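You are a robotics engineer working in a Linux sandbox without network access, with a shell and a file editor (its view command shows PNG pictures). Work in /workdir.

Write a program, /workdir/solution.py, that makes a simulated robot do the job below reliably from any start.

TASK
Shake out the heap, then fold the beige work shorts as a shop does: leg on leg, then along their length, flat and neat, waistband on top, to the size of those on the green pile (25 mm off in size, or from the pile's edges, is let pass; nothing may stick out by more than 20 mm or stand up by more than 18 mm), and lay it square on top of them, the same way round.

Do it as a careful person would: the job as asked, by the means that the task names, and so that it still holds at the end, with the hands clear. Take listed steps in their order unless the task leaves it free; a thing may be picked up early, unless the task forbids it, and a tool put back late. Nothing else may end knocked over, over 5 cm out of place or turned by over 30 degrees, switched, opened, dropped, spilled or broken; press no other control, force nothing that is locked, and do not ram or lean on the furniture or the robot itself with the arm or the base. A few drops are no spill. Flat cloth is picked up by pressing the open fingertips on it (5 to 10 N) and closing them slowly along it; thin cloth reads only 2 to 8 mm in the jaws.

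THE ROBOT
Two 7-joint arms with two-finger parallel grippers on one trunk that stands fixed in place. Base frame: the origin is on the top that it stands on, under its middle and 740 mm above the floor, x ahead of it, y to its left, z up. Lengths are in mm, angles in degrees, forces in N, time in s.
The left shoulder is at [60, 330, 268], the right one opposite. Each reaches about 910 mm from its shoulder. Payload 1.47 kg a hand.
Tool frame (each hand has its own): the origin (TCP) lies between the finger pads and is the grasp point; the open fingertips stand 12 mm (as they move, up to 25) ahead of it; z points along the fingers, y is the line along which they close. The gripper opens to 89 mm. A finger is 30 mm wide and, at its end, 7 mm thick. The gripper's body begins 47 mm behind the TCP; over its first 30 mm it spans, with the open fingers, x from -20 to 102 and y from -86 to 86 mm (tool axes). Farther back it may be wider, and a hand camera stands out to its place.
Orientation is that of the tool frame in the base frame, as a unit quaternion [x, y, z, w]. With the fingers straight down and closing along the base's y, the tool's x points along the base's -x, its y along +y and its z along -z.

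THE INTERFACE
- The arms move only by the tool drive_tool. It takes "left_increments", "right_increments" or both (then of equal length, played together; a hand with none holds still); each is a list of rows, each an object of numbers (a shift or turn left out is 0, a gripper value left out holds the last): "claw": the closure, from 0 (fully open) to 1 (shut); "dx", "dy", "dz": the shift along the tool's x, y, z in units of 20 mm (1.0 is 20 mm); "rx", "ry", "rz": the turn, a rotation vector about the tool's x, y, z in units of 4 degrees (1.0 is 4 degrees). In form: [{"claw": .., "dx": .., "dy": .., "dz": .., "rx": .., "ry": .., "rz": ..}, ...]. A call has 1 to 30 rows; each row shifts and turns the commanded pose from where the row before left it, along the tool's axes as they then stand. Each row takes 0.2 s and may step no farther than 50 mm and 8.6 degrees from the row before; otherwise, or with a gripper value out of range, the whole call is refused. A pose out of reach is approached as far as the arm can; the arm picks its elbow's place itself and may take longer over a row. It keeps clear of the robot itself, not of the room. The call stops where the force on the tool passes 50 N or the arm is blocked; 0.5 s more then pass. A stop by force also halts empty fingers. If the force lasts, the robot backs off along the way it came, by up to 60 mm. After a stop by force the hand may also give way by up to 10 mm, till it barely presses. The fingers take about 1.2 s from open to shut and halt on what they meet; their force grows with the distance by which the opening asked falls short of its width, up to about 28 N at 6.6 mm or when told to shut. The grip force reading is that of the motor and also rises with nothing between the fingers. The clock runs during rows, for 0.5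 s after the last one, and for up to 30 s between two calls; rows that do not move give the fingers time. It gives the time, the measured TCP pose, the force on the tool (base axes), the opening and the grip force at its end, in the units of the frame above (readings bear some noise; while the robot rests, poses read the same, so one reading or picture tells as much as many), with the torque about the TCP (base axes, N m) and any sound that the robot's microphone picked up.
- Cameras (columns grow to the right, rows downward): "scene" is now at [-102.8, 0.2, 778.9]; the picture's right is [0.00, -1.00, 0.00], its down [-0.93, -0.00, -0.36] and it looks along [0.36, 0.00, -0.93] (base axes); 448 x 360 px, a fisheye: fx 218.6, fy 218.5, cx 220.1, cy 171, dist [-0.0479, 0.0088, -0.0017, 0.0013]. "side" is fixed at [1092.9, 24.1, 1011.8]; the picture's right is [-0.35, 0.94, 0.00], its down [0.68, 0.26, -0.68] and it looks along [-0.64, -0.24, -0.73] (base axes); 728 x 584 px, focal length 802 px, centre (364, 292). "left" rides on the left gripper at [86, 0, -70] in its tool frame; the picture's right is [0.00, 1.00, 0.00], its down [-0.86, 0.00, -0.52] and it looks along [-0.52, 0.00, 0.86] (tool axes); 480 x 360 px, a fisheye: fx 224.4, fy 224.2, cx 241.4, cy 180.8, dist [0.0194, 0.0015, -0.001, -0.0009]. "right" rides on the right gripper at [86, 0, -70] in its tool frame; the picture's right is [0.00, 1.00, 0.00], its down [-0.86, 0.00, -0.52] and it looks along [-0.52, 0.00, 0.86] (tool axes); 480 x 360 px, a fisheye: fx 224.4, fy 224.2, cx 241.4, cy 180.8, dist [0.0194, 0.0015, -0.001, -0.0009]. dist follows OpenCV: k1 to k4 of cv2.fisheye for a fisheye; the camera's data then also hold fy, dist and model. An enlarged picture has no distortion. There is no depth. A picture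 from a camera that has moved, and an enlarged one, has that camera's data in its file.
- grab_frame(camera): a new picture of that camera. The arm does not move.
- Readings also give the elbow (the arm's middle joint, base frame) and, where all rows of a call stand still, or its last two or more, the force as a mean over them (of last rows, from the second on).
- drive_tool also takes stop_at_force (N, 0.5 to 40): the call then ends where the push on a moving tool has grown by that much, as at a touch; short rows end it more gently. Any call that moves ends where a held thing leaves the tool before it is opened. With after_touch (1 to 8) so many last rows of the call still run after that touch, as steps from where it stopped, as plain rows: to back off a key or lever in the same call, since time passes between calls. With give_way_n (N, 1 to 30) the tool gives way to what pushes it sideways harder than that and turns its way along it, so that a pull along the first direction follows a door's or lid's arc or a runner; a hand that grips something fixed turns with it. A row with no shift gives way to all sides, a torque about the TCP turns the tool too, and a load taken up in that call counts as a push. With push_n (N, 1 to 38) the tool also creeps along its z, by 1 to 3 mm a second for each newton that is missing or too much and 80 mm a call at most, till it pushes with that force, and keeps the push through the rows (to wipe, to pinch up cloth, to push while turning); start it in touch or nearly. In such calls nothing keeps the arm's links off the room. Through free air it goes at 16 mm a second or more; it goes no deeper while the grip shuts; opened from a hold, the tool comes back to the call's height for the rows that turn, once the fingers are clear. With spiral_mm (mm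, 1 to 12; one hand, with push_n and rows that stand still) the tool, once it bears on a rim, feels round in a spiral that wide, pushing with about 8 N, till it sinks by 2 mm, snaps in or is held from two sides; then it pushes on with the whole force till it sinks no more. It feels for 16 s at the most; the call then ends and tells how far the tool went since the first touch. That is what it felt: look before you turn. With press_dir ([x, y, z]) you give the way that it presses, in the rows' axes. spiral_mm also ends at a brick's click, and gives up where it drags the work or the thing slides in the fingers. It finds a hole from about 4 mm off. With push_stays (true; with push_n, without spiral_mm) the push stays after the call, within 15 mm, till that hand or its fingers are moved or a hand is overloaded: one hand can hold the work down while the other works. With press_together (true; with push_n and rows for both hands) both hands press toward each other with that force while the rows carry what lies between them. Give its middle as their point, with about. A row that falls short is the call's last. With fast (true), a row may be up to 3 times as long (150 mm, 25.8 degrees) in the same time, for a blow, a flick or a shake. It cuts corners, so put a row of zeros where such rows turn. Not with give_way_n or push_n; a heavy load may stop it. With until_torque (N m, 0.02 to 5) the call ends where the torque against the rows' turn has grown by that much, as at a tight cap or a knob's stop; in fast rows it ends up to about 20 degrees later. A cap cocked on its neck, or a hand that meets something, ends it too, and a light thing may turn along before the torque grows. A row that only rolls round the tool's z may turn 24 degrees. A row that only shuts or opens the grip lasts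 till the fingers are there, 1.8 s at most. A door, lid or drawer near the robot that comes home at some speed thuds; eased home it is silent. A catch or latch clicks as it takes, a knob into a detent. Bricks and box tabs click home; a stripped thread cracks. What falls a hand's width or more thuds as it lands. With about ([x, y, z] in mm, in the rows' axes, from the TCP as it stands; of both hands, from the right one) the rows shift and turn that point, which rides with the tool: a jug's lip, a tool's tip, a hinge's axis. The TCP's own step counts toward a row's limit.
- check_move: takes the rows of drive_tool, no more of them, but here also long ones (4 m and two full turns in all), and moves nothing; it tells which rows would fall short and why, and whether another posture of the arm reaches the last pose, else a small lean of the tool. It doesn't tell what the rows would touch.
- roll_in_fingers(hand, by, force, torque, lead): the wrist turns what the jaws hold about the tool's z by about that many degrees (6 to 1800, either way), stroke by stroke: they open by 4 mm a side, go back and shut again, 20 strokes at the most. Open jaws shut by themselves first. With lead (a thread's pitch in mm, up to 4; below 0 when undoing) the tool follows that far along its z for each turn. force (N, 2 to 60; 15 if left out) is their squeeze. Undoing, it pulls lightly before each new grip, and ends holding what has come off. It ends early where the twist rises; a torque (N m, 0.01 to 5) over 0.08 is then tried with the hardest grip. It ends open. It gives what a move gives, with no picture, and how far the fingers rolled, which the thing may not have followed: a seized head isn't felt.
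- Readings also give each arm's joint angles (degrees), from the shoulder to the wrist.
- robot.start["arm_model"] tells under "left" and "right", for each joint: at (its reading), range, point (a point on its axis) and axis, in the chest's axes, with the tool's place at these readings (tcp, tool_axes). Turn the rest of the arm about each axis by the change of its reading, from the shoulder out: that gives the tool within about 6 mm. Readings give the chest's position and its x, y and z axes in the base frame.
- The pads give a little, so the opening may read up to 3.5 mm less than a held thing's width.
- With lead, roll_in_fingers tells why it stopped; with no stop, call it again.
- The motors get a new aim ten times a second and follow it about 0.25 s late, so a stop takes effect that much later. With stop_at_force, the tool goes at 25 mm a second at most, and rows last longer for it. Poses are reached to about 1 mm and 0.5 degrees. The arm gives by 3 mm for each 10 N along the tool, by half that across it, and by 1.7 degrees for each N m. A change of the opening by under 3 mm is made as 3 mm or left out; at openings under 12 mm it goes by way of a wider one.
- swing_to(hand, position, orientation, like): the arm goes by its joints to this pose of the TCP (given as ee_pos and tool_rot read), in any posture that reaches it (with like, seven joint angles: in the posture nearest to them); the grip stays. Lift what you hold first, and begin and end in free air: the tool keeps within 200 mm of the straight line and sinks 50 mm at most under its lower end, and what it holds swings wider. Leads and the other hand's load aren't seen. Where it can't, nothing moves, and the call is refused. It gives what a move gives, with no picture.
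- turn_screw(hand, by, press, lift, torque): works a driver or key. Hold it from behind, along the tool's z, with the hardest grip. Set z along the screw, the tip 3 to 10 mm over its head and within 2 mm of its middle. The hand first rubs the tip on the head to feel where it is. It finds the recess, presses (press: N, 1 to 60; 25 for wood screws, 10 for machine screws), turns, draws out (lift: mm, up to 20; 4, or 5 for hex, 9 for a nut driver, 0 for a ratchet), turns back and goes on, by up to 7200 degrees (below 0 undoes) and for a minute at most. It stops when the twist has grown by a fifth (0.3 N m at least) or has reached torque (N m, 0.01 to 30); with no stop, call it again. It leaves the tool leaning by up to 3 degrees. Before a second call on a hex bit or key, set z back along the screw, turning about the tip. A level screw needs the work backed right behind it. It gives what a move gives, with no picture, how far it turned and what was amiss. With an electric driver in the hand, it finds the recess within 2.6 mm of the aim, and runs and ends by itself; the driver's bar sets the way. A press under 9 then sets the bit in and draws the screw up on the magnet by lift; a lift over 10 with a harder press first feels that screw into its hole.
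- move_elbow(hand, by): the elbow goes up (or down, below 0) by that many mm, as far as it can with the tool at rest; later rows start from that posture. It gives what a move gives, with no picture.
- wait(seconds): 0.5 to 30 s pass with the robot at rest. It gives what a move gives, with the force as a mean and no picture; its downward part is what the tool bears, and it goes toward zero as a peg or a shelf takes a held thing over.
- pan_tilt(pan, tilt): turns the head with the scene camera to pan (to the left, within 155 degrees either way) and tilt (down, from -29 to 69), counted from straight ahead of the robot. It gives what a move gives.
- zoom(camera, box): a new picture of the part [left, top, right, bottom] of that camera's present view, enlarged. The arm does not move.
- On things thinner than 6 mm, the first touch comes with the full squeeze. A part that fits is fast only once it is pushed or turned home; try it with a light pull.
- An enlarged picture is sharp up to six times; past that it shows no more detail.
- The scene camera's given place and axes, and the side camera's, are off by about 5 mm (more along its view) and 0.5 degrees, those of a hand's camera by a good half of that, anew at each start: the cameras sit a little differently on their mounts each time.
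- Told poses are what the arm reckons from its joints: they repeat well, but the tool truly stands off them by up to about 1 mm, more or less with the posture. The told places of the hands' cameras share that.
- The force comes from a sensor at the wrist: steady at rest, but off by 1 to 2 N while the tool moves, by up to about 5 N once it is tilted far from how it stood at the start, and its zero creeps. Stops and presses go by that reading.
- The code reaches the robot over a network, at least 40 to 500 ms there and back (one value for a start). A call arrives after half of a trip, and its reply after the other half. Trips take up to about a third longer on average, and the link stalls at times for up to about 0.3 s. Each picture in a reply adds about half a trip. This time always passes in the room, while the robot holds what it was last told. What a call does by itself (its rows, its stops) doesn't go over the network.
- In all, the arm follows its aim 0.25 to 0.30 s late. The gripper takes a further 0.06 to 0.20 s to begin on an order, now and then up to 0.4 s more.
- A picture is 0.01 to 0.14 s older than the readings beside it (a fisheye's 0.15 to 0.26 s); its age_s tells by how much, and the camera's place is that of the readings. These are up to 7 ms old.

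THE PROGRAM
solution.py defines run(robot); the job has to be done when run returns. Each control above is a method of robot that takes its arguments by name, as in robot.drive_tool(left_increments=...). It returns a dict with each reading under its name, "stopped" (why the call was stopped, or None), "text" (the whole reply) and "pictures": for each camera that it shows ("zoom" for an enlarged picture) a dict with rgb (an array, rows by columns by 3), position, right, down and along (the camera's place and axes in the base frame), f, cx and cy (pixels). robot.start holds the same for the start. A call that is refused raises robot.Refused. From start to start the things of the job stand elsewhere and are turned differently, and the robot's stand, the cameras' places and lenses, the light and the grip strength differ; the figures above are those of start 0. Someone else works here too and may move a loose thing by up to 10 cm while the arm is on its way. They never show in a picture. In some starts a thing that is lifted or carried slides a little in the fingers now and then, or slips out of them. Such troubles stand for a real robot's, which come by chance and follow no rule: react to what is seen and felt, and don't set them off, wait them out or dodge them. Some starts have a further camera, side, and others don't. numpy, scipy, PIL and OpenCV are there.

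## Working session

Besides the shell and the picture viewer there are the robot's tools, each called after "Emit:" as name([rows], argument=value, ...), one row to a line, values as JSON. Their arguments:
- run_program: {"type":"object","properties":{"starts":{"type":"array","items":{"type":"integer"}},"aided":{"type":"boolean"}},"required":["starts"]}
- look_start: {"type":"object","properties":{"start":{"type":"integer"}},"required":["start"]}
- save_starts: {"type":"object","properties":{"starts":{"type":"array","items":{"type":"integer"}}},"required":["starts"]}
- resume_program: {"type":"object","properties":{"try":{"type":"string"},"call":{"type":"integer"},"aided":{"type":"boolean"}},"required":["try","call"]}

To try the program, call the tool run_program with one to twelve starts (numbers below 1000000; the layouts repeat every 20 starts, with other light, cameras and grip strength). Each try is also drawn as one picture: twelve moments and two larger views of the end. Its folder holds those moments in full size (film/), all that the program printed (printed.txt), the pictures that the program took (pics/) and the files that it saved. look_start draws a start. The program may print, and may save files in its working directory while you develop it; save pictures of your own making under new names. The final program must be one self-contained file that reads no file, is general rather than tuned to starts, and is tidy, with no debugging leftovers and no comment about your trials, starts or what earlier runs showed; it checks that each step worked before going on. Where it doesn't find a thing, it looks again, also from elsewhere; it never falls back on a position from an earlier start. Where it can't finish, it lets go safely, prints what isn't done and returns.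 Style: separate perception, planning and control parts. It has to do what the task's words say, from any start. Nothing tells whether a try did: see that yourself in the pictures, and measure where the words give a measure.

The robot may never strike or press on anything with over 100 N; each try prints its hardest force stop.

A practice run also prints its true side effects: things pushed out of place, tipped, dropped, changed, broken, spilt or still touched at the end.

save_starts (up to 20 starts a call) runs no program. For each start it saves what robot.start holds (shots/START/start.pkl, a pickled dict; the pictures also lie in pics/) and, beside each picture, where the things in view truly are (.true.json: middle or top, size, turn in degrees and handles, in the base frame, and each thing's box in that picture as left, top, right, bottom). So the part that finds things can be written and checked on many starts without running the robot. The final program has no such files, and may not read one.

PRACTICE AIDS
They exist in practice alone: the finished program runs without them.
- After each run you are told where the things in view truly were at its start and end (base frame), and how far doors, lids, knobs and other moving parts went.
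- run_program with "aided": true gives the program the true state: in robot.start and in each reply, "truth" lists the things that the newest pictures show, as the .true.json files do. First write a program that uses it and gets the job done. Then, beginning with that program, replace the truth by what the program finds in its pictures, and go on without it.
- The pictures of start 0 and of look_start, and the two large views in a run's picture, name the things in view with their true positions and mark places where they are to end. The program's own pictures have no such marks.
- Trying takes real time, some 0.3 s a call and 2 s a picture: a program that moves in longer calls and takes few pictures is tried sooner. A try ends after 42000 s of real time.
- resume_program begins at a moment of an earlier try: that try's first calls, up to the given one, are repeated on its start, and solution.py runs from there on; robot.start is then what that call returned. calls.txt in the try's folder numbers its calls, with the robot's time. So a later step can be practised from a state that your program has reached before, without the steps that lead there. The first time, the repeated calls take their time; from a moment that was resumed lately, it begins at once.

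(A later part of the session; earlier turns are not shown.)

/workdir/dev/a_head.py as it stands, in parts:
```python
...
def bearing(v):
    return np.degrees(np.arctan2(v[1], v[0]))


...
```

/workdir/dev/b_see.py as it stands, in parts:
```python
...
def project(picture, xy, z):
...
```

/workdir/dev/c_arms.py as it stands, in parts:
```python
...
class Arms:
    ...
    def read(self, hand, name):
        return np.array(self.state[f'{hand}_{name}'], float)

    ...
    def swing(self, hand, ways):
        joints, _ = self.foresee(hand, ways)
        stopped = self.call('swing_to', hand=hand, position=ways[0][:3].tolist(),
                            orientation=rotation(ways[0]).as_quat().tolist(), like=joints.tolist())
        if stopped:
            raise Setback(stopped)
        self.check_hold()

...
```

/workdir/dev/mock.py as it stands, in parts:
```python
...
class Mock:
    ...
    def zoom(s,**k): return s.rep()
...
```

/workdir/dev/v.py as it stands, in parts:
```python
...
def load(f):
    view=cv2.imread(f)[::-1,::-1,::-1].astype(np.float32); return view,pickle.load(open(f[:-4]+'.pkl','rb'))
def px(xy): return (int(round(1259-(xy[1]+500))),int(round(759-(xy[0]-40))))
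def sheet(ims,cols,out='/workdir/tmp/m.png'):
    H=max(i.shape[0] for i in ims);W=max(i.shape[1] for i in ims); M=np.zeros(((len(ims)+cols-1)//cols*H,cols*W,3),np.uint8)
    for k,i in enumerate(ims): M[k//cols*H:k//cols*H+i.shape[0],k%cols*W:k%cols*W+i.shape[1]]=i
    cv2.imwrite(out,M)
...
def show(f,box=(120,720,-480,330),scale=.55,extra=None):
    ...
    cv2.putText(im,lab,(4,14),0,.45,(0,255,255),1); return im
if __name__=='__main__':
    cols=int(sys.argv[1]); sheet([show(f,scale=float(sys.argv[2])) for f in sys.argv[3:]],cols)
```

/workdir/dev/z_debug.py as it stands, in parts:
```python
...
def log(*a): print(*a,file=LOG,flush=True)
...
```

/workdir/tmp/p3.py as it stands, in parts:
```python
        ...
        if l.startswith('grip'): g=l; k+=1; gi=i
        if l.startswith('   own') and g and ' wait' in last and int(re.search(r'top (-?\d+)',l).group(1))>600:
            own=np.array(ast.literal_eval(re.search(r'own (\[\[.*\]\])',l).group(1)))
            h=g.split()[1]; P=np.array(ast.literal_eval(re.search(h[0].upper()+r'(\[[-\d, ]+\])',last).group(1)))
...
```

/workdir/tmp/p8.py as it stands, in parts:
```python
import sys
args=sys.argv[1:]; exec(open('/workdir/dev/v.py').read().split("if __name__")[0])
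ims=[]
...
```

Emit:
run_program(starts=[0,1,2,4,5,7,8,10,11,12,15,19], aided=true)

```text
start 0: the program ran to its end; ended at 202 s after 120 calls; force stops 0; side effects: none; picture: runs/016_start0/film.png
truly, at the start (base frame, mm): beige work shorts middle [409.0, -185.0, 30.0], its own corners (two of the hem, then the upper outer ends) [[458.0, -198.0, 1.0], [464.0, -87.0, 1.0], [350.0, -54.0, 4.0], [312.0, -192.0, 3.0]], the middle of its top edge [394.0, -102.0, 1.0], 19% lying open
truly, at the end (base frame, mm): beige work shorts middle [460.0, -87.0, 20.0], its own corners (two of the hem, then the upper outer ends) [[619.0, -311.0, 1.0], [516.0, -98.0, 1.0], [360.0, 182.0, 19.0], [311.0, -87.0, 1.0]], the middle of its top edge [343.0, 19.0, 18.0], 40% lying open; folded green shorts middle [455.0, 492.0, 24.0], turned 93.0 degrees; folded green shorts middle [463.0, 492.0, 8.0], turned 90.0 degrees; duster middle [216.0, 554.0, 19.0], its own corners [[298.0, 500.0, 4.0], [230.0, 561.0, 1.0], [246.0, 602.0, 25.0], [134.0, 445.0, 2.0]], 28% lying open

start 1: the program ran to its end; ended at 254 s after 120 calls; force stops 0; side effects: none; picture: runs/016_start1/film.png
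truly, at the start (base frame, mm): beige work shorts middle [344.0, -260.0, 30.0], its own corners (two of the hem, then the upper outer ends) [[394.0, -266.0, 1.0], [384.0, -155.0, 1.0], [267.0, -138.0, 4.0], [248.0, -281.0, 3.0]], the middle of its top edge [317.0, -180.0, 1.0], 19% lying open
truly, at the end (base frame, mm): beige work shorts middle [410.0, -66.0, 20.0], its own corners (two of the hem, then the upper outer ends) [[443.0, -71.0, 9.0], [592.0, -159.0, -5.0], [536.0, -71.0, 44.0], [530.0, 42.0, 20.0]], the middle of its top edge [511.0, -53.0, 13.0], 28% lying open

start 2: the program ran to its end; ended at 226 s after 131 calls; force stops 0; side effects: none; picture: runs/016_start2/film.png
truly, at the start (base frame, mm): beige work shorts middle [338.0, -270.0, 30.0], its own corners (two of the hem, then the upper outer ends) [[388.0, -273.0, 1.0], [369.0, -163.0, 1.0], [251.0, -155.0, 4.0], [244.0, -299.0, 3.0]], the middle of its top edge [304.0, -193.0, 1.0], 19% lying open
truly, at the end (base frame, mm): beige work shorts middle [451.0, -51.0, 33.0], its own corners (two of the hem, then the upper outer ends) [[517.0, -139.0, 1.0], [397.0, -119.0, 1.0], [530.0, -95.0, 47.0], [561.0, 41.0, 9.0]], the middle of its top edge [541.0, -113.0, 15.0], 22% lying open

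start 4: the program ran to its end; ended at 259 s after 111 calls; force stops 0; side effects: work shorts is still touched; picture: runs/016_start4/film.png
truly, at the start (base frame, mm): beige work shorts middle [516.0, -269.0, 30.0], its own corners (two of the hem, then the upper outer ends) [[565.0, -280.0, 1.0], [564.0, -168.0, 1.0], [449.0, -142.0, 4.0], [419.0, -283.0, 3.0]], the middle of its top edge [495.0, -188.0, 1.0], 19% lying open
truly, at the end (base frame, mm): beige work shorts middle [447.0, -59.0, 16.0], its own corners (two of the hem, then the upper outer ends) [[425.0, -275.0, 1.0], [599.0, 19.0, 2.0], [566.0, 119.0, 7.0], [385.0, 105.0, 39.0]], the middle of its top edge [471.0, 28.0, 2.0], 42% lying open; folded green shorts middle [465.0, 500.0, 24.0], turned 97.0 degrees; duster middle [216.0, 554.0, 19.0], its own corners [[298.0, 500.0, 4.0], [230.0, 561.0, 1.0], [246.0, 603.0, 25.0], [134.0, 445.0, 2.0]], 28% lying open; folded green shorts middle [471.0, 498.0, 8.0], turned 95.0 degrees

start 5: the program ran to its end; ended at 198 s after 111 calls; force stops 0; side effects: work shorts is still touched; picture: runs/016_start5/film.png
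truly, at the start (base frame, mm): beige work shorts middle [480.0, -251.0, 30.0], its own corners (two of the hem, then the upper outer ends) [[523.0, -277.0, 1.0], [560.0, -172.0, 1.0], [460.0, -109.0, 4.0], [385.0, -231.0, 3.0]], the middle of its top edge [489.0, -167.0, 1.0], 19% lying open
truly, at the end (base frame, mm): beige work shorts middle [427.0, -63.0, 19.0], its own corners (two of the hem, then the upper outer ends) [[473.0, -274.0, 2.0], [564.0, 4.0, 1.0], [498.0, 96.0, 9.0], [353.0, 98.0, 41.0]], the middle of its top edge [454.0, 25.0, 2.0], 40% lying open; duster middle [216.0, 554.0, 19.0], its own corners [[298.0, 500.0, 4.0], [230.0, 561.0, 1.0], [246.0, 603.0, 25.0], [134.0, 445.0, 2.0]], 28% lying open; folded green shorts middle [486.0, 466.0, 24.0], turned 90.0 degrees; folded green shorts middle [494.0, 468.0, 8.0], turned 88.0 degrees

start 7: the program ran to its end; ended at 200 s after 126 calls; force stops 0; side effects: none; picture: runs/016_start7/film.png
truly, at the start (base frame, mm): beige work shorts middle [451.0, -267.0, 30.0], its own corners (two of the hem, then the upper outer ends) [[499.0, -255.0, 1.0], [451.0, -154.0, 1.0], [335.0, -181.0, 4.0], [369.0, -320.0, 3.0]], the middle of its top edge [397.0, -201.0, 1.0], 19% lying open
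truly, at the end (base frame, mm): beige work shorts middle [484.0, -76.0, 5.0], its own corners (two of the hem, then the upper outer ends) [[712.0, -241.0, -70.0], [714.0, 62.0, -5.0], [242.0, 39.0, 17.0], [297.0, -190.0, 5.0]], the middle of its top edge [279.0, -13.0, 2.0], 70% lying open; folded green shorts middle [474.0, 388.0, 24.0], turned 93.0 degrees; folded green shorts middle [482.0, 389.0, 8.0], turned 90.0 degrees

start 8: the program ran to its end; ended at 197 s after 99 calls; force stops 0; side effects: work shorts is still touched; picture: runs/016_start8/film.png
truly, at the start (base frame, mm): beige work shorts middle [472.0, -211.0, 30.0], its own corners (two of the hem, then the upper outer ends) [[521.0, -218.0, 1.0], [515.0, -107.0, 1.0], [398.0, -87.0, 4.0], [376.0, -229.0, 3.0]], the middle of its top edge [447.0, -130.0, 1.0], 19% lying open
truly, at the end (base frame, mm): beige work shorts middle [457.0, -96.0, 17.0], its own corners (two of the hem, then the upper outer ends) [[310.0, -183.0, 2.0], [418.0, 64.0, 1.0], [470.0, 16.0, 4.0], [586.0, -1.0, 1.0]], the middle of its top edge [509.0, 46.0, 17.0], 34% lying open; duster middle [216.0, 554.0, 19.0], its own corners [[298.0, 500.0, 4.0], [230.0, 561.0, 1.0], [246.0, 602.0, 25.0], [134.0, 445.0, 2.0]], 28% lying open; folded green shorts middle [501.0, 414.0, 24.0], turned 93.0 degrees; folded green shorts middle [508.0, 414.0, 8.0], turned 91.0 degrees

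start 10: the program ran to its end; ended at 264 s after 116 calls; force stops 0; side effects: none; picture: runs/016_start10/film.png
truly, at the start (base frame, mm): beige work shorts middle [449.0, -259.0, 30.0], its own corners (two of the hem, then the upper outer ends) [[498.0, -248.0, 1.0], [453.0, -146.0, 1.0], [337.0, -169.0, 4.0], [366.0, -310.0, 3.0]], the middle of its top edge [398.0, -192.0, 1.0], 19% lying open
truly, at the end (base frame, mm): beige work shorts middle [425.0, 4.0, 4.0], its own corners (two of the hem, then the upper outer ends) [[672.0, -253.0, 9.0], [660.0, 267.0, 13.0], [194.0, 160.0, 16.0], [203.0, -177.0, 17.0]], the middle of its top edge [193.0, 12.0, 2.0], 90% lying open; duster middle [216.0, 554.0, 19.0], its own corners [[298.0, 500.0, 4.0], [230.0, 561.0, 1.0], [246.0, 602.0, 25.0], [134.0, 445.0, 2.0]], 28% lying open; folded green shorts middle [480.0, 476.0, 8.0], turned 90.0 degrees; folded green shorts middle [472.0, 475.0, 24.0], turned 93.0 degrees

start 11: the program crashed; ended at 207 s after 108 calls; force stops 0; side effects: none; picture: runs/016_start11/film.png
truly, at the start (base frame, mm): beige work shorts middle [375.0, -180.0, 30.0], its own corners (two of the hem, then the upper outer ends) [[420.0, -200.0, 1.0], [444.0, -91.0, 1.0], [337.0, -41.0, 4.0], [277.0, -172.0, 3.0]], the middle of its top edge [372.0, -96.0, 1.0], 19% lying open
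truly, at the end (base frame, mm): beige work shorts middle [440.0, -41.0, 2.0], its own corners (two of the hem, then the upper outer ends) [[645.0, 214.0, -50.0], [664.0, -308.0, -7.0], [209.0, -200.0, 16.0], [223.0, 114.0, 8.0]], the middle of its top edge [237.0, -36.0, 4.0], 87% lying open; folded green shorts middle [429.0, 424.0, 8.0], turned 88.0 degrees; folded green shorts middle [421.0, 422.0, 24.0], turned 91.0 degrees; duster middle [166.0, 554.0, 19.0], its own corners [[248.0, 500.0, 4.0], [180.0, 561.0, 1.0], [196.0, 602.0, 25.0], [84.0, 445.0, 2.0]], 28% lying open
Traceback (most recent call last):
  File "solution.py", line 751, in run
    r,g=job.best_grip([other(h)],far[0]); log('second',r,g.xy,g.yaw); job.take([g]); job.spread(); continue
                                                                                     ~~~~~~~~~~^^
  File "solution.py", line 676, in spread
    self.let_go()
    ~~~~~~~~~~~^^
  File "solution.py", line 629, in let_go
    self.arms.rise(hands)
    ~~~~~~~~~~~~~~^^^^^^^
  File "solution.py", line 426, in rise
    self.move({hand: [reach(hand, p[:2], z, p[3], p[4:])] for hand, p in low.items()})
    ~~~~~~~~~^^^^^^^^^^^^^^^^^^^^^^^^^^^^^^^^^^^^^^^^^^^^^^^^^^^^^^^^^^^^^^^^^^^^^^^^^
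  File "solution.py", line 360, in move
    raise Setback(stopped)
<run_path>.Setback: stopped in row 4 (right hand): the arm was blocked (upper arm on something outside); the commanded pose is now the measured one

During handling of the above exception, another exception occurred:

Traceback (most recent call last):
  File "solution.py", line 760, in run
    log('SETBACK',e); job.let_go()
                      ~~~~~~~~~~^^
  File "solution.py", line 629, in let_go
    self.arms.rise(hands)
    ~~~~~~~~~~~~~~^^^^^^^
  File "solution.py", line 426, in rise
    self.move({hand: [reach(hand, p[:2], z, p[3], p[4:])] for hand, p in low.items()})
    ~~~~~~~~~^^^^^^^^^^^^^^^^^^^^^^^^^^^^^^^^^^^^^^^^^^^^^^^^^^^^^^^^^^^^^^^^^^^^^^^^^
  File "solution.py", line 360, in move
    raise Setback(stopped)
<run_path>.Setback: stopped in row 2 (right hand): the arm was blocked (upper arm on something outside); the commanded pose is now the measured one

start 12: the program crashed; ended at 98 s after 51 calls; force stops 0; side effects: none; picture: runs/016_start12/film.png
truly, at the start (base frame, mm): beige work shorts middle [394.0, -250.0, 30.0], its own corners (two of the hem, then the upper outer ends) [[443.0, -239.0, 1.0], [398.0, -137.0, 1.0], [282.0, -159.0, 4.0], [311.0, -300.0, 3.0]], the middle of its top edge [343.0, -183.0, 1.0], 19% lying open
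truly, at the end (base frame, mm): beige work shorts middle [311.0, 53.0, 13.0], its own corners (two of the hem, then the upper outer ends) [[516.0, 48.0, 9.0], [559.0, 129.0, 7.0], [207.0, -135.0, 4.0], [259.0, 13.0, 1.0]], the middle of its top edge [248.0, -105.0, 4.0], 38% lying open; folded green shorts middle [413.0, 451.0, 8.0], turned 88.0 degrees; folded green shorts middle [405.0, 449.0, 24.0], turned 91.0 degrees; duster middle [116.0, 554.0, 19.0], its own corners [[198.0, 500.0, 4.0], [130.0, 561.0, 1.0], [146.0, 602.0, 25.0], [34.0, 445.0, 2.0]], 28% lying open
Traceback (most recent call last):
  File "solution.py", line 757, in run
    job.take([Grip('right',r),Grip('left',l)]); job.spread(); continue
                                                ~~~~~~~~~~^^
  File "solution.py", line 676, in spread
    self.let_go()
    ~~~~~~~~~~~^^
  File "solution.py", line 629, in let_go
    self.arms.rise(hands)
    ~~~~~~~~~~~~~~^^^^^^^
  File "solution.py", line 426, in rise
    self.move({hand: [reach(hand, p[:2], z, p[3], p[4:])] for hand, p in low.items()})
    ~~~~~~~~~^^^^^^^^^^^^^^^^^^^^^^^^^^^^^^^^^^^^^^^^^^^^^^^^^^^^^^^^^^^^^^^^^^^^^^^^^
  File "solution.py", line 360, in move
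    raise Setback(stopped)
<run_path>.Setback: stopped in row 4 (right hand): the arm was blocked (upper arm on something outside); the commanded pose is now the measured one

During handling of the above exception, another exception occurred:

Traceback (most recent call last):
  File "solution.py", line 760, in run
    log('SETBACK',e); job.let_go()
                      ~~~~~~~~~~^^
  File "solution.py", line 629, in let_go
    self.arms.rise(hands)
    ~~~~~~~~~~~~~~^^^^^^^
  File "solution.py", line 426, in rise
    self.move({hand: [reach(hand, p[:2], z, p[3], p[4:])] for hand, p in low.items()})
    ~~~~~~~~~^^^^^^^^^^^^^^^^^^^^^^^^^^^^^^^^^^^^^^^^^^^^^^^^^^^^^^^^^^^^^^^^^^^^^^^^^
  File "solution.py", line 360, in move
    raise Setback(stopped)
<run_path>.Setback: stopped in row 2 (right hand): the arm was blocked (upper arm on something outside); the commanded pose is now the measured one

start 15: the program ran to its end; ended at 226 s after 123 calls; force stops 0; side effects: none; picture: runs/016_start15/film.png
truly, at the start (base frame, mm): beige work shorts middle [311.0, -196.0, 30.0], its own corners (two of the hem, then the upper outer ends) [[361.0, -200.0, 1.0], [346.0, -89.0, 1.0], [228.0, -79.0, 4.0], [217.0, -222.0, 3.0]], the middle of its top edge [280.0, -118.0, 1.0], 19% lying open
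truly, at the end (base frame, mm): beige work shorts middle [344.0, -99.0, 10.0], its own corners (two of the hem, then the upper outer ends) [[463.0, -142.0, 1.0], [575.0, -176.0, 14.0], [529.0, -31.0, 15.0], [219.0, 128.0, 26.0]], the middle of its top edge [379.0, 54.0, 2.0], 44% lying open; folded green shorts middle [372.0, 500.0, 24.0], turned 100.0 degrees; folded green shorts middle [378.0, 496.0, 8.0], turned 98.0 degrees

start 19: the program ran to its end; ended at 159 s after 82 calls; force stops 0; side effects: none; picture: runs/016_start19/film.png
truly, at the start (base frame, mm): beige work shorts middle [321.0, -200.0, 30.0], its own corners (two of the hem, then the upper outer ends) [[369.0, -188.0, 1.0], [320.0, -87.0, 1.0], [205.0, -114.0, 4.0], [239.0, -254.0, 3.0]], the middle of its top edge [267.0, -135.0, 1.0], 19% lying open
truly, at the end (base frame, mm): beige work shorts middle [321.0, -200.0, 30.0], its own corners (two of the hem, then the upper outer ends) [[369.0, -188.0, 1.0], [320.0, -87.0, 1.0], [205.0, -114.0, 4.0], [239.0, -254.0, 3.0]], the middle of its top edge [267.0, -135.0, 1.0], 19% lying open
```

```bash
cd /workdir; for s in 0 1 2 4 5 7 8 10 11 12 15 19; do echo "== $s"; grep -E "^(V |first|second|pair|span|SETBACK|trail)" runs/016_start$s/log.txt | cut -c1-100 | sed -E 's/([0-9]\.[0-9])[0-9]+/\1/g; s/ +/ /g' | awk '{ if ($1=="trail") printf "%s %s %s; ",$1,$2,$3; else printf "%s; ",$0 } END {print ""}'; done
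```

```text
== 0
V 1; first left 40.0 [ 310.8 -191. ] -89.0 0.9 90.9; trail left 180; trail left 0; trail left -90; trail left 0; trail left 180; SETBACK stopped (left hand): the held thing left the tool; the commanded pose is now the measured on; first left 40.0 [504.4 43. ] -63.1 -153.1 116.8; SETBACK the left hand has lost the shorts; first left 40.0 [478.1 49.8] -2.0 -92.0 -2.0; trail left 0; SETBACK the left hand has lost the shorts; 
== 1
V 8; first right 40.0 [ 431.4 -341.6] 63.1 153.1 63.1; trail right 30; second 40.0 [358.4 -72.1] 2.7; span 292.9; first left 40.0 [508.9 -37.3] -74.5 -164.5 105.4; trail left 0; SETBACK swing_to was refused: it found no way there; nothing moved; first left 40.0 [473. 34.1] 10.7 -79.2 10.7; trail left 90; SETBACK swing_to was refused: it found no way there; nothing moved; first left 40.0 [528.4 -74.2] 44.2 134.2 -135.7; SETBACK the shorts are not where they were; first left 40.0 [528.7 -73.8] 43.7 133.7 -136.2; SETBACK the shorts are not where they were; first left 40.0 [528.4 -74.1] 42.9 132.9 -137.0; SETBACK the shorts are not where they were; 
== 2
V 2; first left 40.0 [ 243.1 -300.5] -76.9 13.0 103.0; trail left 30; SETBACK swing_to was refused: it found no way there; nothing moved; first left 40.0 [ 214.3 -203.1] -77.6 12.3 102.3; trail left 210; SETBACK swing_to was refused: it found no way there; nothing moved; first left 40.0 [412.6 -3.3] -11.3 -101.3 -11.3; trail left 0; SETBACK swing_to was refused: it found no way there; nothing moved; first left 40.0 [ 350.2 -246.7] -8.3 81.6 171.6; trail left 90; SETBACK swing_to was refused: it found no way there; nothing moved; first left 40.0 [ 322.6 -214.8] -9.0 80.9 170.9; trail left 180; SETBACK swing_to was refused: it found no way there; nothing moved; first left 40.0 [500.3 -11.5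] -46.7 -136.7 -46.7; trail left 30; SETBACK swing_to was refused: it found no way there; nothing moved; first left 40.0 [555.1 38.7] -28.5 -118.5 -28.5; trail left 210; SETBACK swing_to was refused: it found no way there; nothing moved; 
== 4
V 0; first right 40.0 [ 649.8 -241.5] 90.6 -179.3 -89.3; trail right 0; trail right 180; trail right 90; trail right 0; trail right 180; trail right 0; trail right 180; 
== 5
V 0; first right 40.0 [ 614.8 -264.4] 72.6 162.6 -107.3; trail right 0; trail right 180; trail right 90; trail right 0; trail right 180; trail right 0; trail right 180; 
== 7
V 7; first right 38.2 [ 368.2 -320.6] -58.5 31.4 121.4; trail right 180; trail right 0; second 40.0 [563. -85.9] -84.8; SETBACK the left hand has lost the shorts; first right 40.0 [ 566.9 -170. ] 83.0 173.0 -96.9; trail right 0; trail right 180; second 40.0 [319.3 -54.5] 12.8; span 307.7; pair [231.7 90.8] [ 243.7 -246.6] 337.6 [237.7 -81.9] 0.0 14.3; SETBACK the shorts are not where they were; 
== 8
V 4; first right 40.0 [ 563.4 -285.4] 67.1 157.1 67.1; SETBACK the shorts are not where they were; first right 40.0 [ 563.3 -284.6] 69.6 159.6 69.6; SETBACK the shorts are not where they were; first right 40.0 [ 596.5 -165.8] 92.5 -177.4 -87.4; trail right -90; trail right 0; trail right 180; trail right 180; trail right 0; 
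== 10
V 5; first right 40.0 [ 373.2 -310.5] -60.5 29.4 119.4; trail right 30; trail right 210; trail right 0; trail right 90; trail right 180; trail right 30; second 40.0 [561. -60.6] -82.0; span 355.0; 
== 11
V 3; pair [ 263.8 -168.4] [ 449.3 -284.9] 219.0 [ 353. -224.8] 63.8 36.2; SETBACK swing_to was refused: it found no way there; nothing moved; first right 40.0 [ 438.4 -277.1] 48.4 138.4 48.4; trail right 180; trail right 90; second 40.0 [417.4 -82.2] 37.3; SETBACK the shorts are not where they were; first left 40.0 [371.5 -99.6] -2.4 -92.4 -2.4; trail left 180; second 40.0 [466.2 48.6] 114.8; span 327.3; SETBACK stopped in row 4 (right hand): the arm was blocked (upper arm on something outside); the com; 
== 12
V 10; first left 40.0 [ 312.3 -305.6] -62.2 27.7 117.7; trail left 180; SETBACK swing_to was refused: it found no way there; nothing moved; pair [ 474. -138.2] [ 249.2 -243.7] 248.3 [ 373. -187.] -70.8 49.7; span 353.6; SETBACK stopped in row 4 (right hand): the arm was blocked (upper arm on something outside); the com; 
== 15
V 11; first right 40.0 [ 403.4 -273.3] 67.9 157.9 67.9; trail right 30; second 40.0 [341.6 -68.2] -3.7; span 295.1; pair [229.4 138.7] [533.8 -30.6] 348.4 [392.7 49.3] 66.9 123.0; SETBACK the shorts are not where they were; pair [230.6 138.7] [533.1 -30.9] 346.7 [392.9 49.2] 66.7 123.4; SETBACK the shorts are not where they were; pair [238.2 138. ] [534. -30.9] 340.5 [397.1 48.7] 66.2 119.3; SETBACK the shorts are not where they were; pair [238.9 137.6] [533.7 -31.7] 339.9 [397.3 48.1] 66.1 119.4; SETBACK the shorts are not where they were; pair [231.1 138.3] [533.6 -31.2] 346.7 [393.4 48.8] 66.7 122.9; SETBACK the shorts are not where they were; 
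== 19
V 9; first left 40.0 [ 429.7 -237.4] -92.9 177.0 87.0; SETBACK the shorts are not where they were; first left 40.0 [ 429.9 -237.7] -93.3 176.6 86.6; SETBACK the shorts are not where they were; first left 40.0 [ 429. -237.6] -93.0 176.9 86.9; SETBACK the shorts are not where they were; first left 40.0 [ 429.8 -238. ] -93.7 176.2 86.2; SETBACK the shorts are not where they were; first left 40.0 [ 429.8 -238. ] -93.5 176.4 86.4; SETBACK the shorts are not where they were; first left 40.0 [ 429.8 -237.7] -93.7 176.2 86.2; SETBACK the shorts are not where they were; first left 40.0 [ 429.8 -237.3] -92.9 177.0 87.0; SETBACK the shorts are not where they were; 
```

```bash
cd /workdir; python3 dev/v.py 6 .33 $(for s in 0 1 2 4 5 7; do ls runs/016_start$s/view0[3-8].png; done) 2>&1 | tail -3
```

```text
(no output)
```

View /workdir/tmp/m.png

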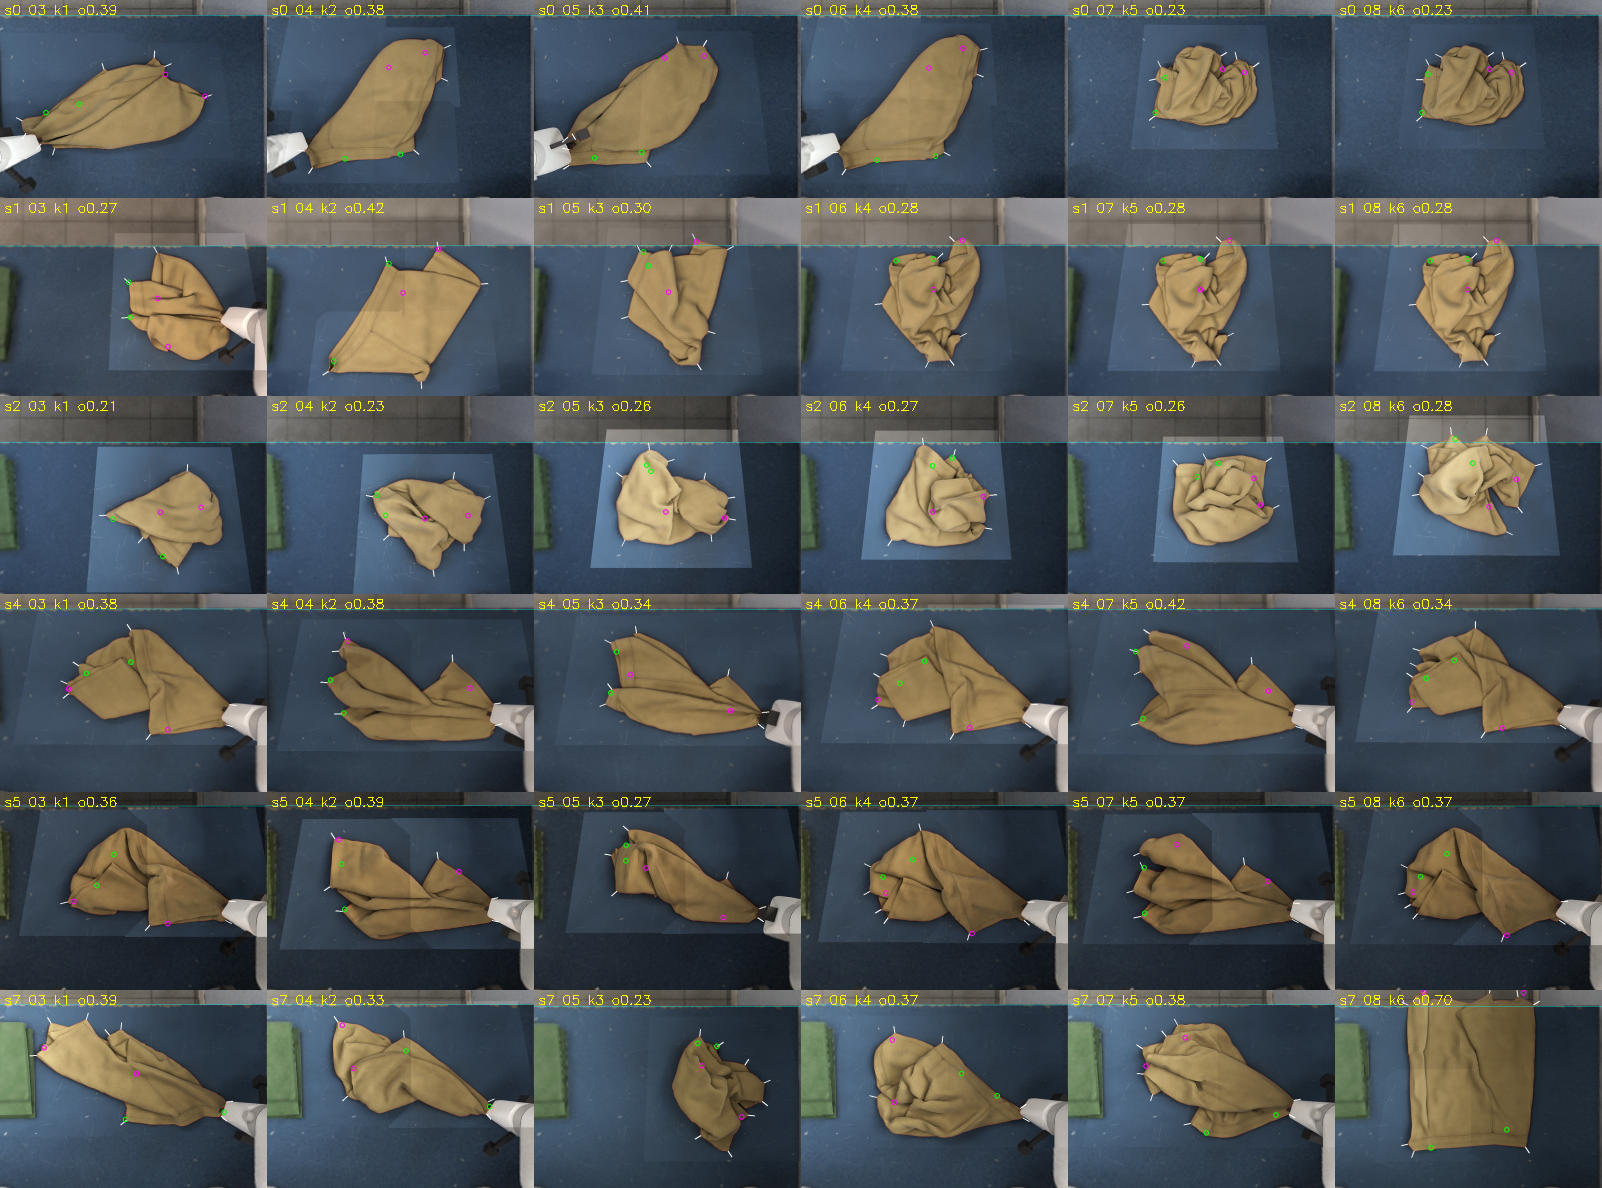

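```bash
cd /workdir; python3 dev/v.py 6 .33 $(for s in 10 11 12 15 8; do ls runs/016_start$s/view0[3-8].png; done) 2>&1 | tail -3; for s in 0 2 7 10 12 19; do grep -E "^confirm" runs/016_start$s/log.txt | head -2; done; grep -B7 "SETBACK stopped" runs/016_start12/log.txt | cut -c1-210; grep VIEW runs/016_start{7,10}/log.txt | cut -c1-160
```

```text
confirm left [ 296.8 -191.2] [8.8 6.4]
confirm left [516.9  49.3] [-6.   9.4]
confirm left [ 229.5 -303.6] [1.7 4.2]
confirm left [ 200.6 -206.1] [3.  2.9]
confirm right [ 356.2 -327.9] [2.4 7.4]
confirm left [576.9 -84.6] [0.  5.8]
confirm right [ 361.  -317.4] [-4.3  2.8]
confirm left [574.8 -58.6] [-6.3 10.3]
confirm left [ 299.9 -312.2] [-4.9  7. ]
confirm right [ 249.2 -243.7] [4.  2.9]
confirm left [ 443.7 -238.2] [-4.  29.7]
confirm left [ 443.8 -238.5] [-4.9 29.4]
t=80.2 r=494 swing L[420, 163, 561, 70, 5, -2] F[ 0.2 -1.5 -1.9] w2.8 g28 m190 R[421, -192, 559, 110, 2, 1] F[-0.3  1.6 -1.2] w1.5 g28 m61 
t=82.2 r=512 swing L[420, 163, 561, 70, 5, -2] F[ 0.5 -1.3 -1.9] w2.8 g28 m190 R[420, -191, 560, 110, 3, 1] F[-0.3  1.9 -1.2] w1.5 g28 m87 
   own [[465, 57, 199], [407, 141, 169], [394, -135, 503], [343, 41, 398]] neck [384.0, -104.0, 464.0] open 0.14 top 553.0
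t=90.4 r=595 drive L[308, 160, 51, 70, -4, 4] F[ 0.4 -0.9 -0.4] w2.8 g28 m146 R[308, -192, 51, 110, -6, -5] F[-0.1  1.1 -0.3] w1.5 g28 m-46 
t=91.8 r=613 drive L[214, 161, 42, 70, -7, 8] F[ 0.4 -1.3  0.4] w2.8 g28 m82 R[214, -192, 42, 110, -12, -11] F[ 0.1  2.1 -0.2] w1.5 g28 m-54 
t=93.3 r=630 drive L[213, 162, 42, 70, -7, 8] F[-0.6  0.5 -0.6] w29.5 g0 m82 R[214, -193, 42, 110, -12, -11] F[-0.3  0.2 -0.5] w29.5 g0 m-54 
t=94.8 r=640 drive L[216, 160, 154, 70, -7, 7] F[0.1 0.  0.8] w30.0 g0 m146 R[214, -193, 150, 110, -12, -10] F[-0.4  0.1 -0.6] w29.5 g0 m-122 stopped in row 4 (right hand): the arm was blocked (upper arm on som
SETBACK stopped in row 4 (right hand): the arm was blocked (upper arm on something outside); the commanded pose is now the measured one
runs/016_start7/log.txt:VIEW 1 heap ['[ 307. -260.] w7 a117', '[ 356. -328.] w8 a92', '[ 576. -312.] w19 a123', '[ 564. -177.] w12 a117']
runs/016_start7/log.txt:VIEW 3 k1 ['[ 337. -341.] w14 a55', '[601. -36.] w4 a115', '[584.  -1.] w5 a126', '[620. 176.] w5 a93', '[325. -52.] w13 a104']
runs/016_start7/log.txt:VIEW 4 k2 ['[ 345. -335.] w5 a105', '[577. -85.] w19 a129', '[398.  87.] w4 a128']
runs/016_start7/log.txt:VIEW 5 k3 ['[ 232. -258.] w10 a101', '[ 382. -362.] w4 a113', '[ 494. -309.] w5 a137', '[ 550. -226.] w4 a90', '[ 581. -172.] w30 a86', 
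runs/016_start7/log.txt:VIEW 6 k4 ['[ 332. -343.] w11 a56', '[ 362. -335.] w34 a117', '[560. -97.] w11 a110']
runs/016_start7/log.txt:VIEW 7 k5 ['[ 343. -340.] w11 a68', '[ 386. -354.] w7 a113', '[580.  33.] w6 a125', '[316. -41.] w39 a100']
runs/016_start7/log.txt:VIEW 8 k6 ['[ 244. -247.] w24 a99', '[232.  91.] w39 a125']
runs/016_start10/log.txt:VIEW 1 heap ['[ 313. -248.] w10 a117', '[ 361. -317.] w9 a94', '[ 487. -391.] w11 a123', '[ 582. -306.] w15 a120', '[ 573. -171.] w10 a
runs/016_start10/log.txt:VIEW 3 k1 ['[ 368. -342.] w39 a83']
runs/016_start10/log.txt:VIEW 4 k2 ['[ 367. -353.] w5 a83', '[353. 186.] w6 a94']
runs/016_start10/log.txt:VIEW 5 k3 ['[ 328. -343.] w5 a44', '[420. 145.] w8 a137']
runs/016_start10/log.txt:VIEW 6 k4 ['[ 329. -341.] w16 a108', '[ 374. -354.] w11 a95', '[438.  90.] w10 a129', '[381.  75.] w5 a102']
runs/016_start10/log.txt:VIEW 7 k5 ['[327. -57.] w7 a98']
runs/016_start10/log.txt:VIEW 8 k6 ['[ 331. -339.] w8 a49', '[575. -59.] w50 a116']
```

View /workdir/tmp/m.png

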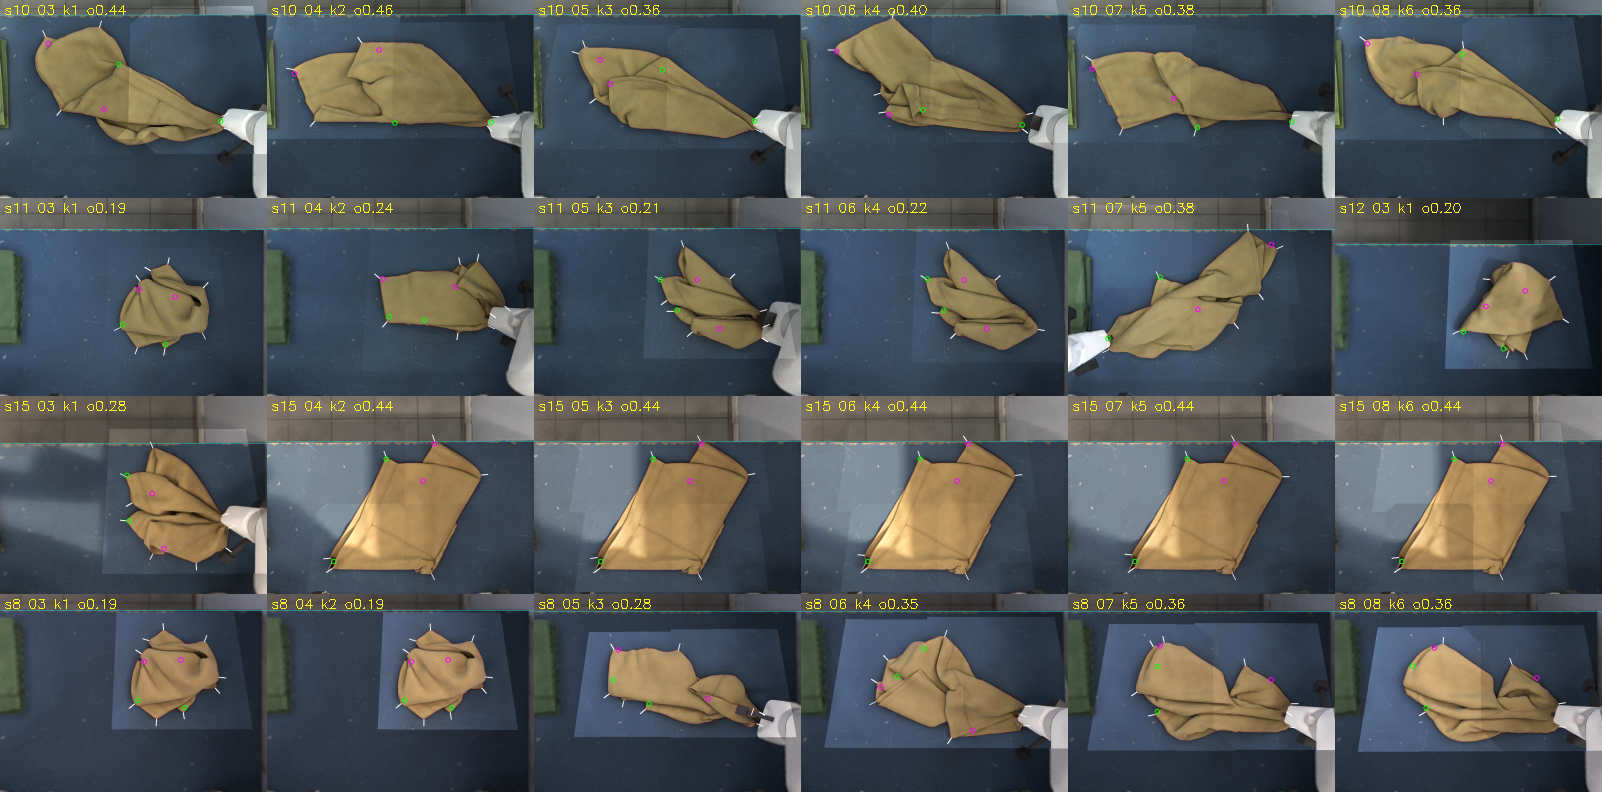

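View /workdir/runs/016_start12/film/11_98s.png

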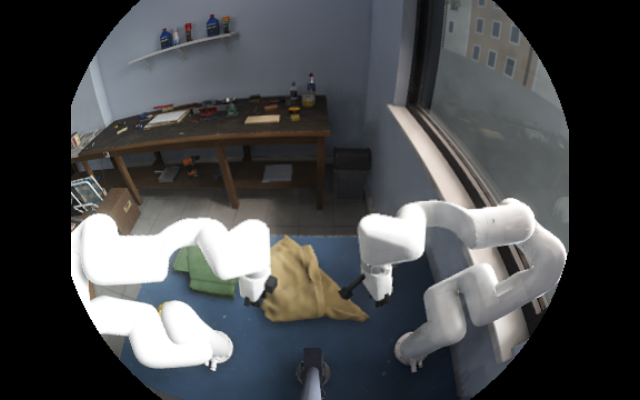

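```bash
cd /workdir; cat > tmp/p9.py <<'E'
import sys,json,re,ast
args=sys.argv[1:]; exec(open('/workdir/dev/v.py').read().split("if __name__")[0])
print(open('/workdir/runs/016_start10/pics/'+sorted(f for f in __import__('os').listdir('/workdir/runs/016_start10/pics') if 'zoom.json' in f)[4]).read()[:600])
ims=[]
for d in args:
    L=open(d+'/log.txt').read().split('\n'); hs=[]
    for i,l in enumerate(L):
        if l.startswith('trail'): tw=l.split()[2]; h=l.split()[1]
        if l.startswith('   own') and ' wait' in L[i-1] and int(re.search(r'top (-?\d+)',l).group(1))>600: hs.append((tw,np.array(ast.literal_eval(re.search(r'own (\[\[.*\]\])',l).group(1)))))
    fs=[f for f in sorted(glob.glob(d+'/pics/*zoom.json')) if abs(json.load(open(f))['position'][2]-800)<80]
    for (tw,own),f in zip(hs,fs):
        c=json.load(open(f)); im=cv2.imread(f[:-5]+'.png'); j=own[:,2].argmax()
        if j<2 or own[j,2]<670: continue
        c={k:np.array(v) if isinstance(v,list) else v for k,v in c.items()}
        uv=[project(c,p[:2].astype(float),p[2]).astype(int) for p in own]; cv2.circle(im,tuple(uv[5-j].tolist()),8,(0,0,255),1)
        u=uv[j][0]; im=cv2.resize(im[max(uv[j][1]-20,0):uv[j][1]+400,max(u-100,0):u+100],None,fx=1.2,fy=1.2); cv2.putText(im,d[-7:]+' '+tw,(2,12),0,.45,(0,255,255),1); ims.append(im)
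        print(d[-7:],tw,'A',own[5-j]-own[j],'hemB',own[3-j]-own[j],'hemA',own[j-2]-own[j],'A-hemB az %.0f'%bearing(own[5-j]-own[3-j]))
sheet(ims,5)
E
python3 tmp/p9.py runs/016_start{7,10,11}
```

```text
{"position": [400.0, -99.6, 590.2], "right": [0.0001, -1.0, 0.0012], "down": [-0.9613, 0.0002, 0.2756], "along": [-0.2756, -0.0011, -0.9613], "f": 496.0, "cx": 443.2, "cy": 492.5, "age_s": 0.178}
_start7 180 A [ -14   92 -337] hemB [ -47  -64 -445] hemA [   6   57 -648] A-hemB az 78
_start7 0 A [  68  -32 -323] hemB [  18   82 -446] hemA [  59  -44 -645] A-hemB az -66
start10 30 A [  70  -50 -330] hemB [ -76    5 -455] hemA [  47  -45 -648] A-hemB az -21
start10 210 A [ -65   14 -343] hemB [ 101   11 -433] hemA [ -57   17 -642] A-hemB az 179
start10 0 A [  15  -87 -344] hemB [  59   64 -450] hemA [ -14  -77 -658] A-hemB az -106
start10 90 A [  65   60 -329] hemB [ -75    6 -464] hemA [  12    9 -658] A-hemB az 21
start10 180 A [ -45   77 -333] hemB [ -36  -38 -452] hemA [ -30   29 -649] A-hemB az 94
start10 30 A [  77  -49 -333] hemB [  26   42 -466] hemA [  26  -44 -662] A-hemB az -61
start11 180 A [  84   28 -321] hemB [ -72   43 -440] hemA [  59    0 -627] A-hemB az -5
```

View /workdir/tmp/m.png

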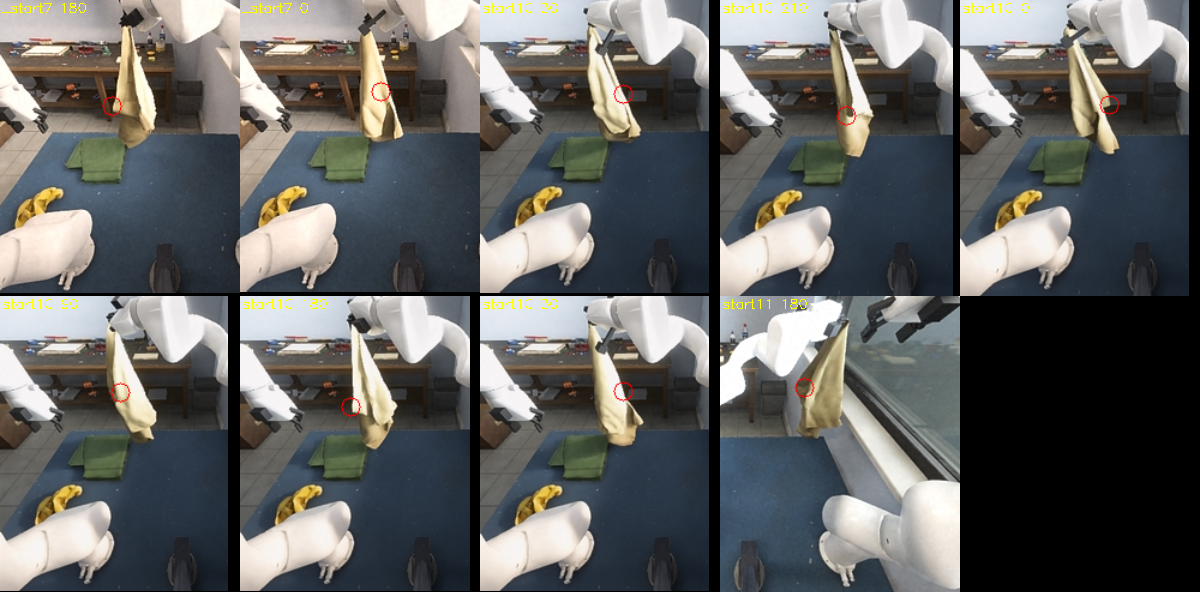

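```bash
cd /workdir; cat > tmp/p10.py <<'E'
import sys
args=sys.argv[1:]; exec(open('/workdir/dev/v.py').read().split("if __name__")[0])
def ex(sc,im,info):
    for c in sc.corners:
        cv2.line(im,px(c.tip),px(c.tip-14*c.inward),(255,255,255),1); cv2.putText(im,'%.0f'%c.waist,px(c.tip-28*c.inward+[-5,8]),0,.55,(255,255,255),1)
    return ''
sheet([show(f,box=(200,680,-400,200),scale=float(args[1]),extra=ex) for f in args[2:]],int(args[0]))
E
python3 tmp/p10.py 3 .85 runs/016_start1/view03.png runs/016_start15/view03.png runs/016_start11/view05.png runs/016_start4/view04.png runs/016_start5/view07.png runs/016_start8/view07.png runs/016_start7/view03.png runs/016_start10/view07.png runs/016_start10/view03.png
```

```text
(no output)
```

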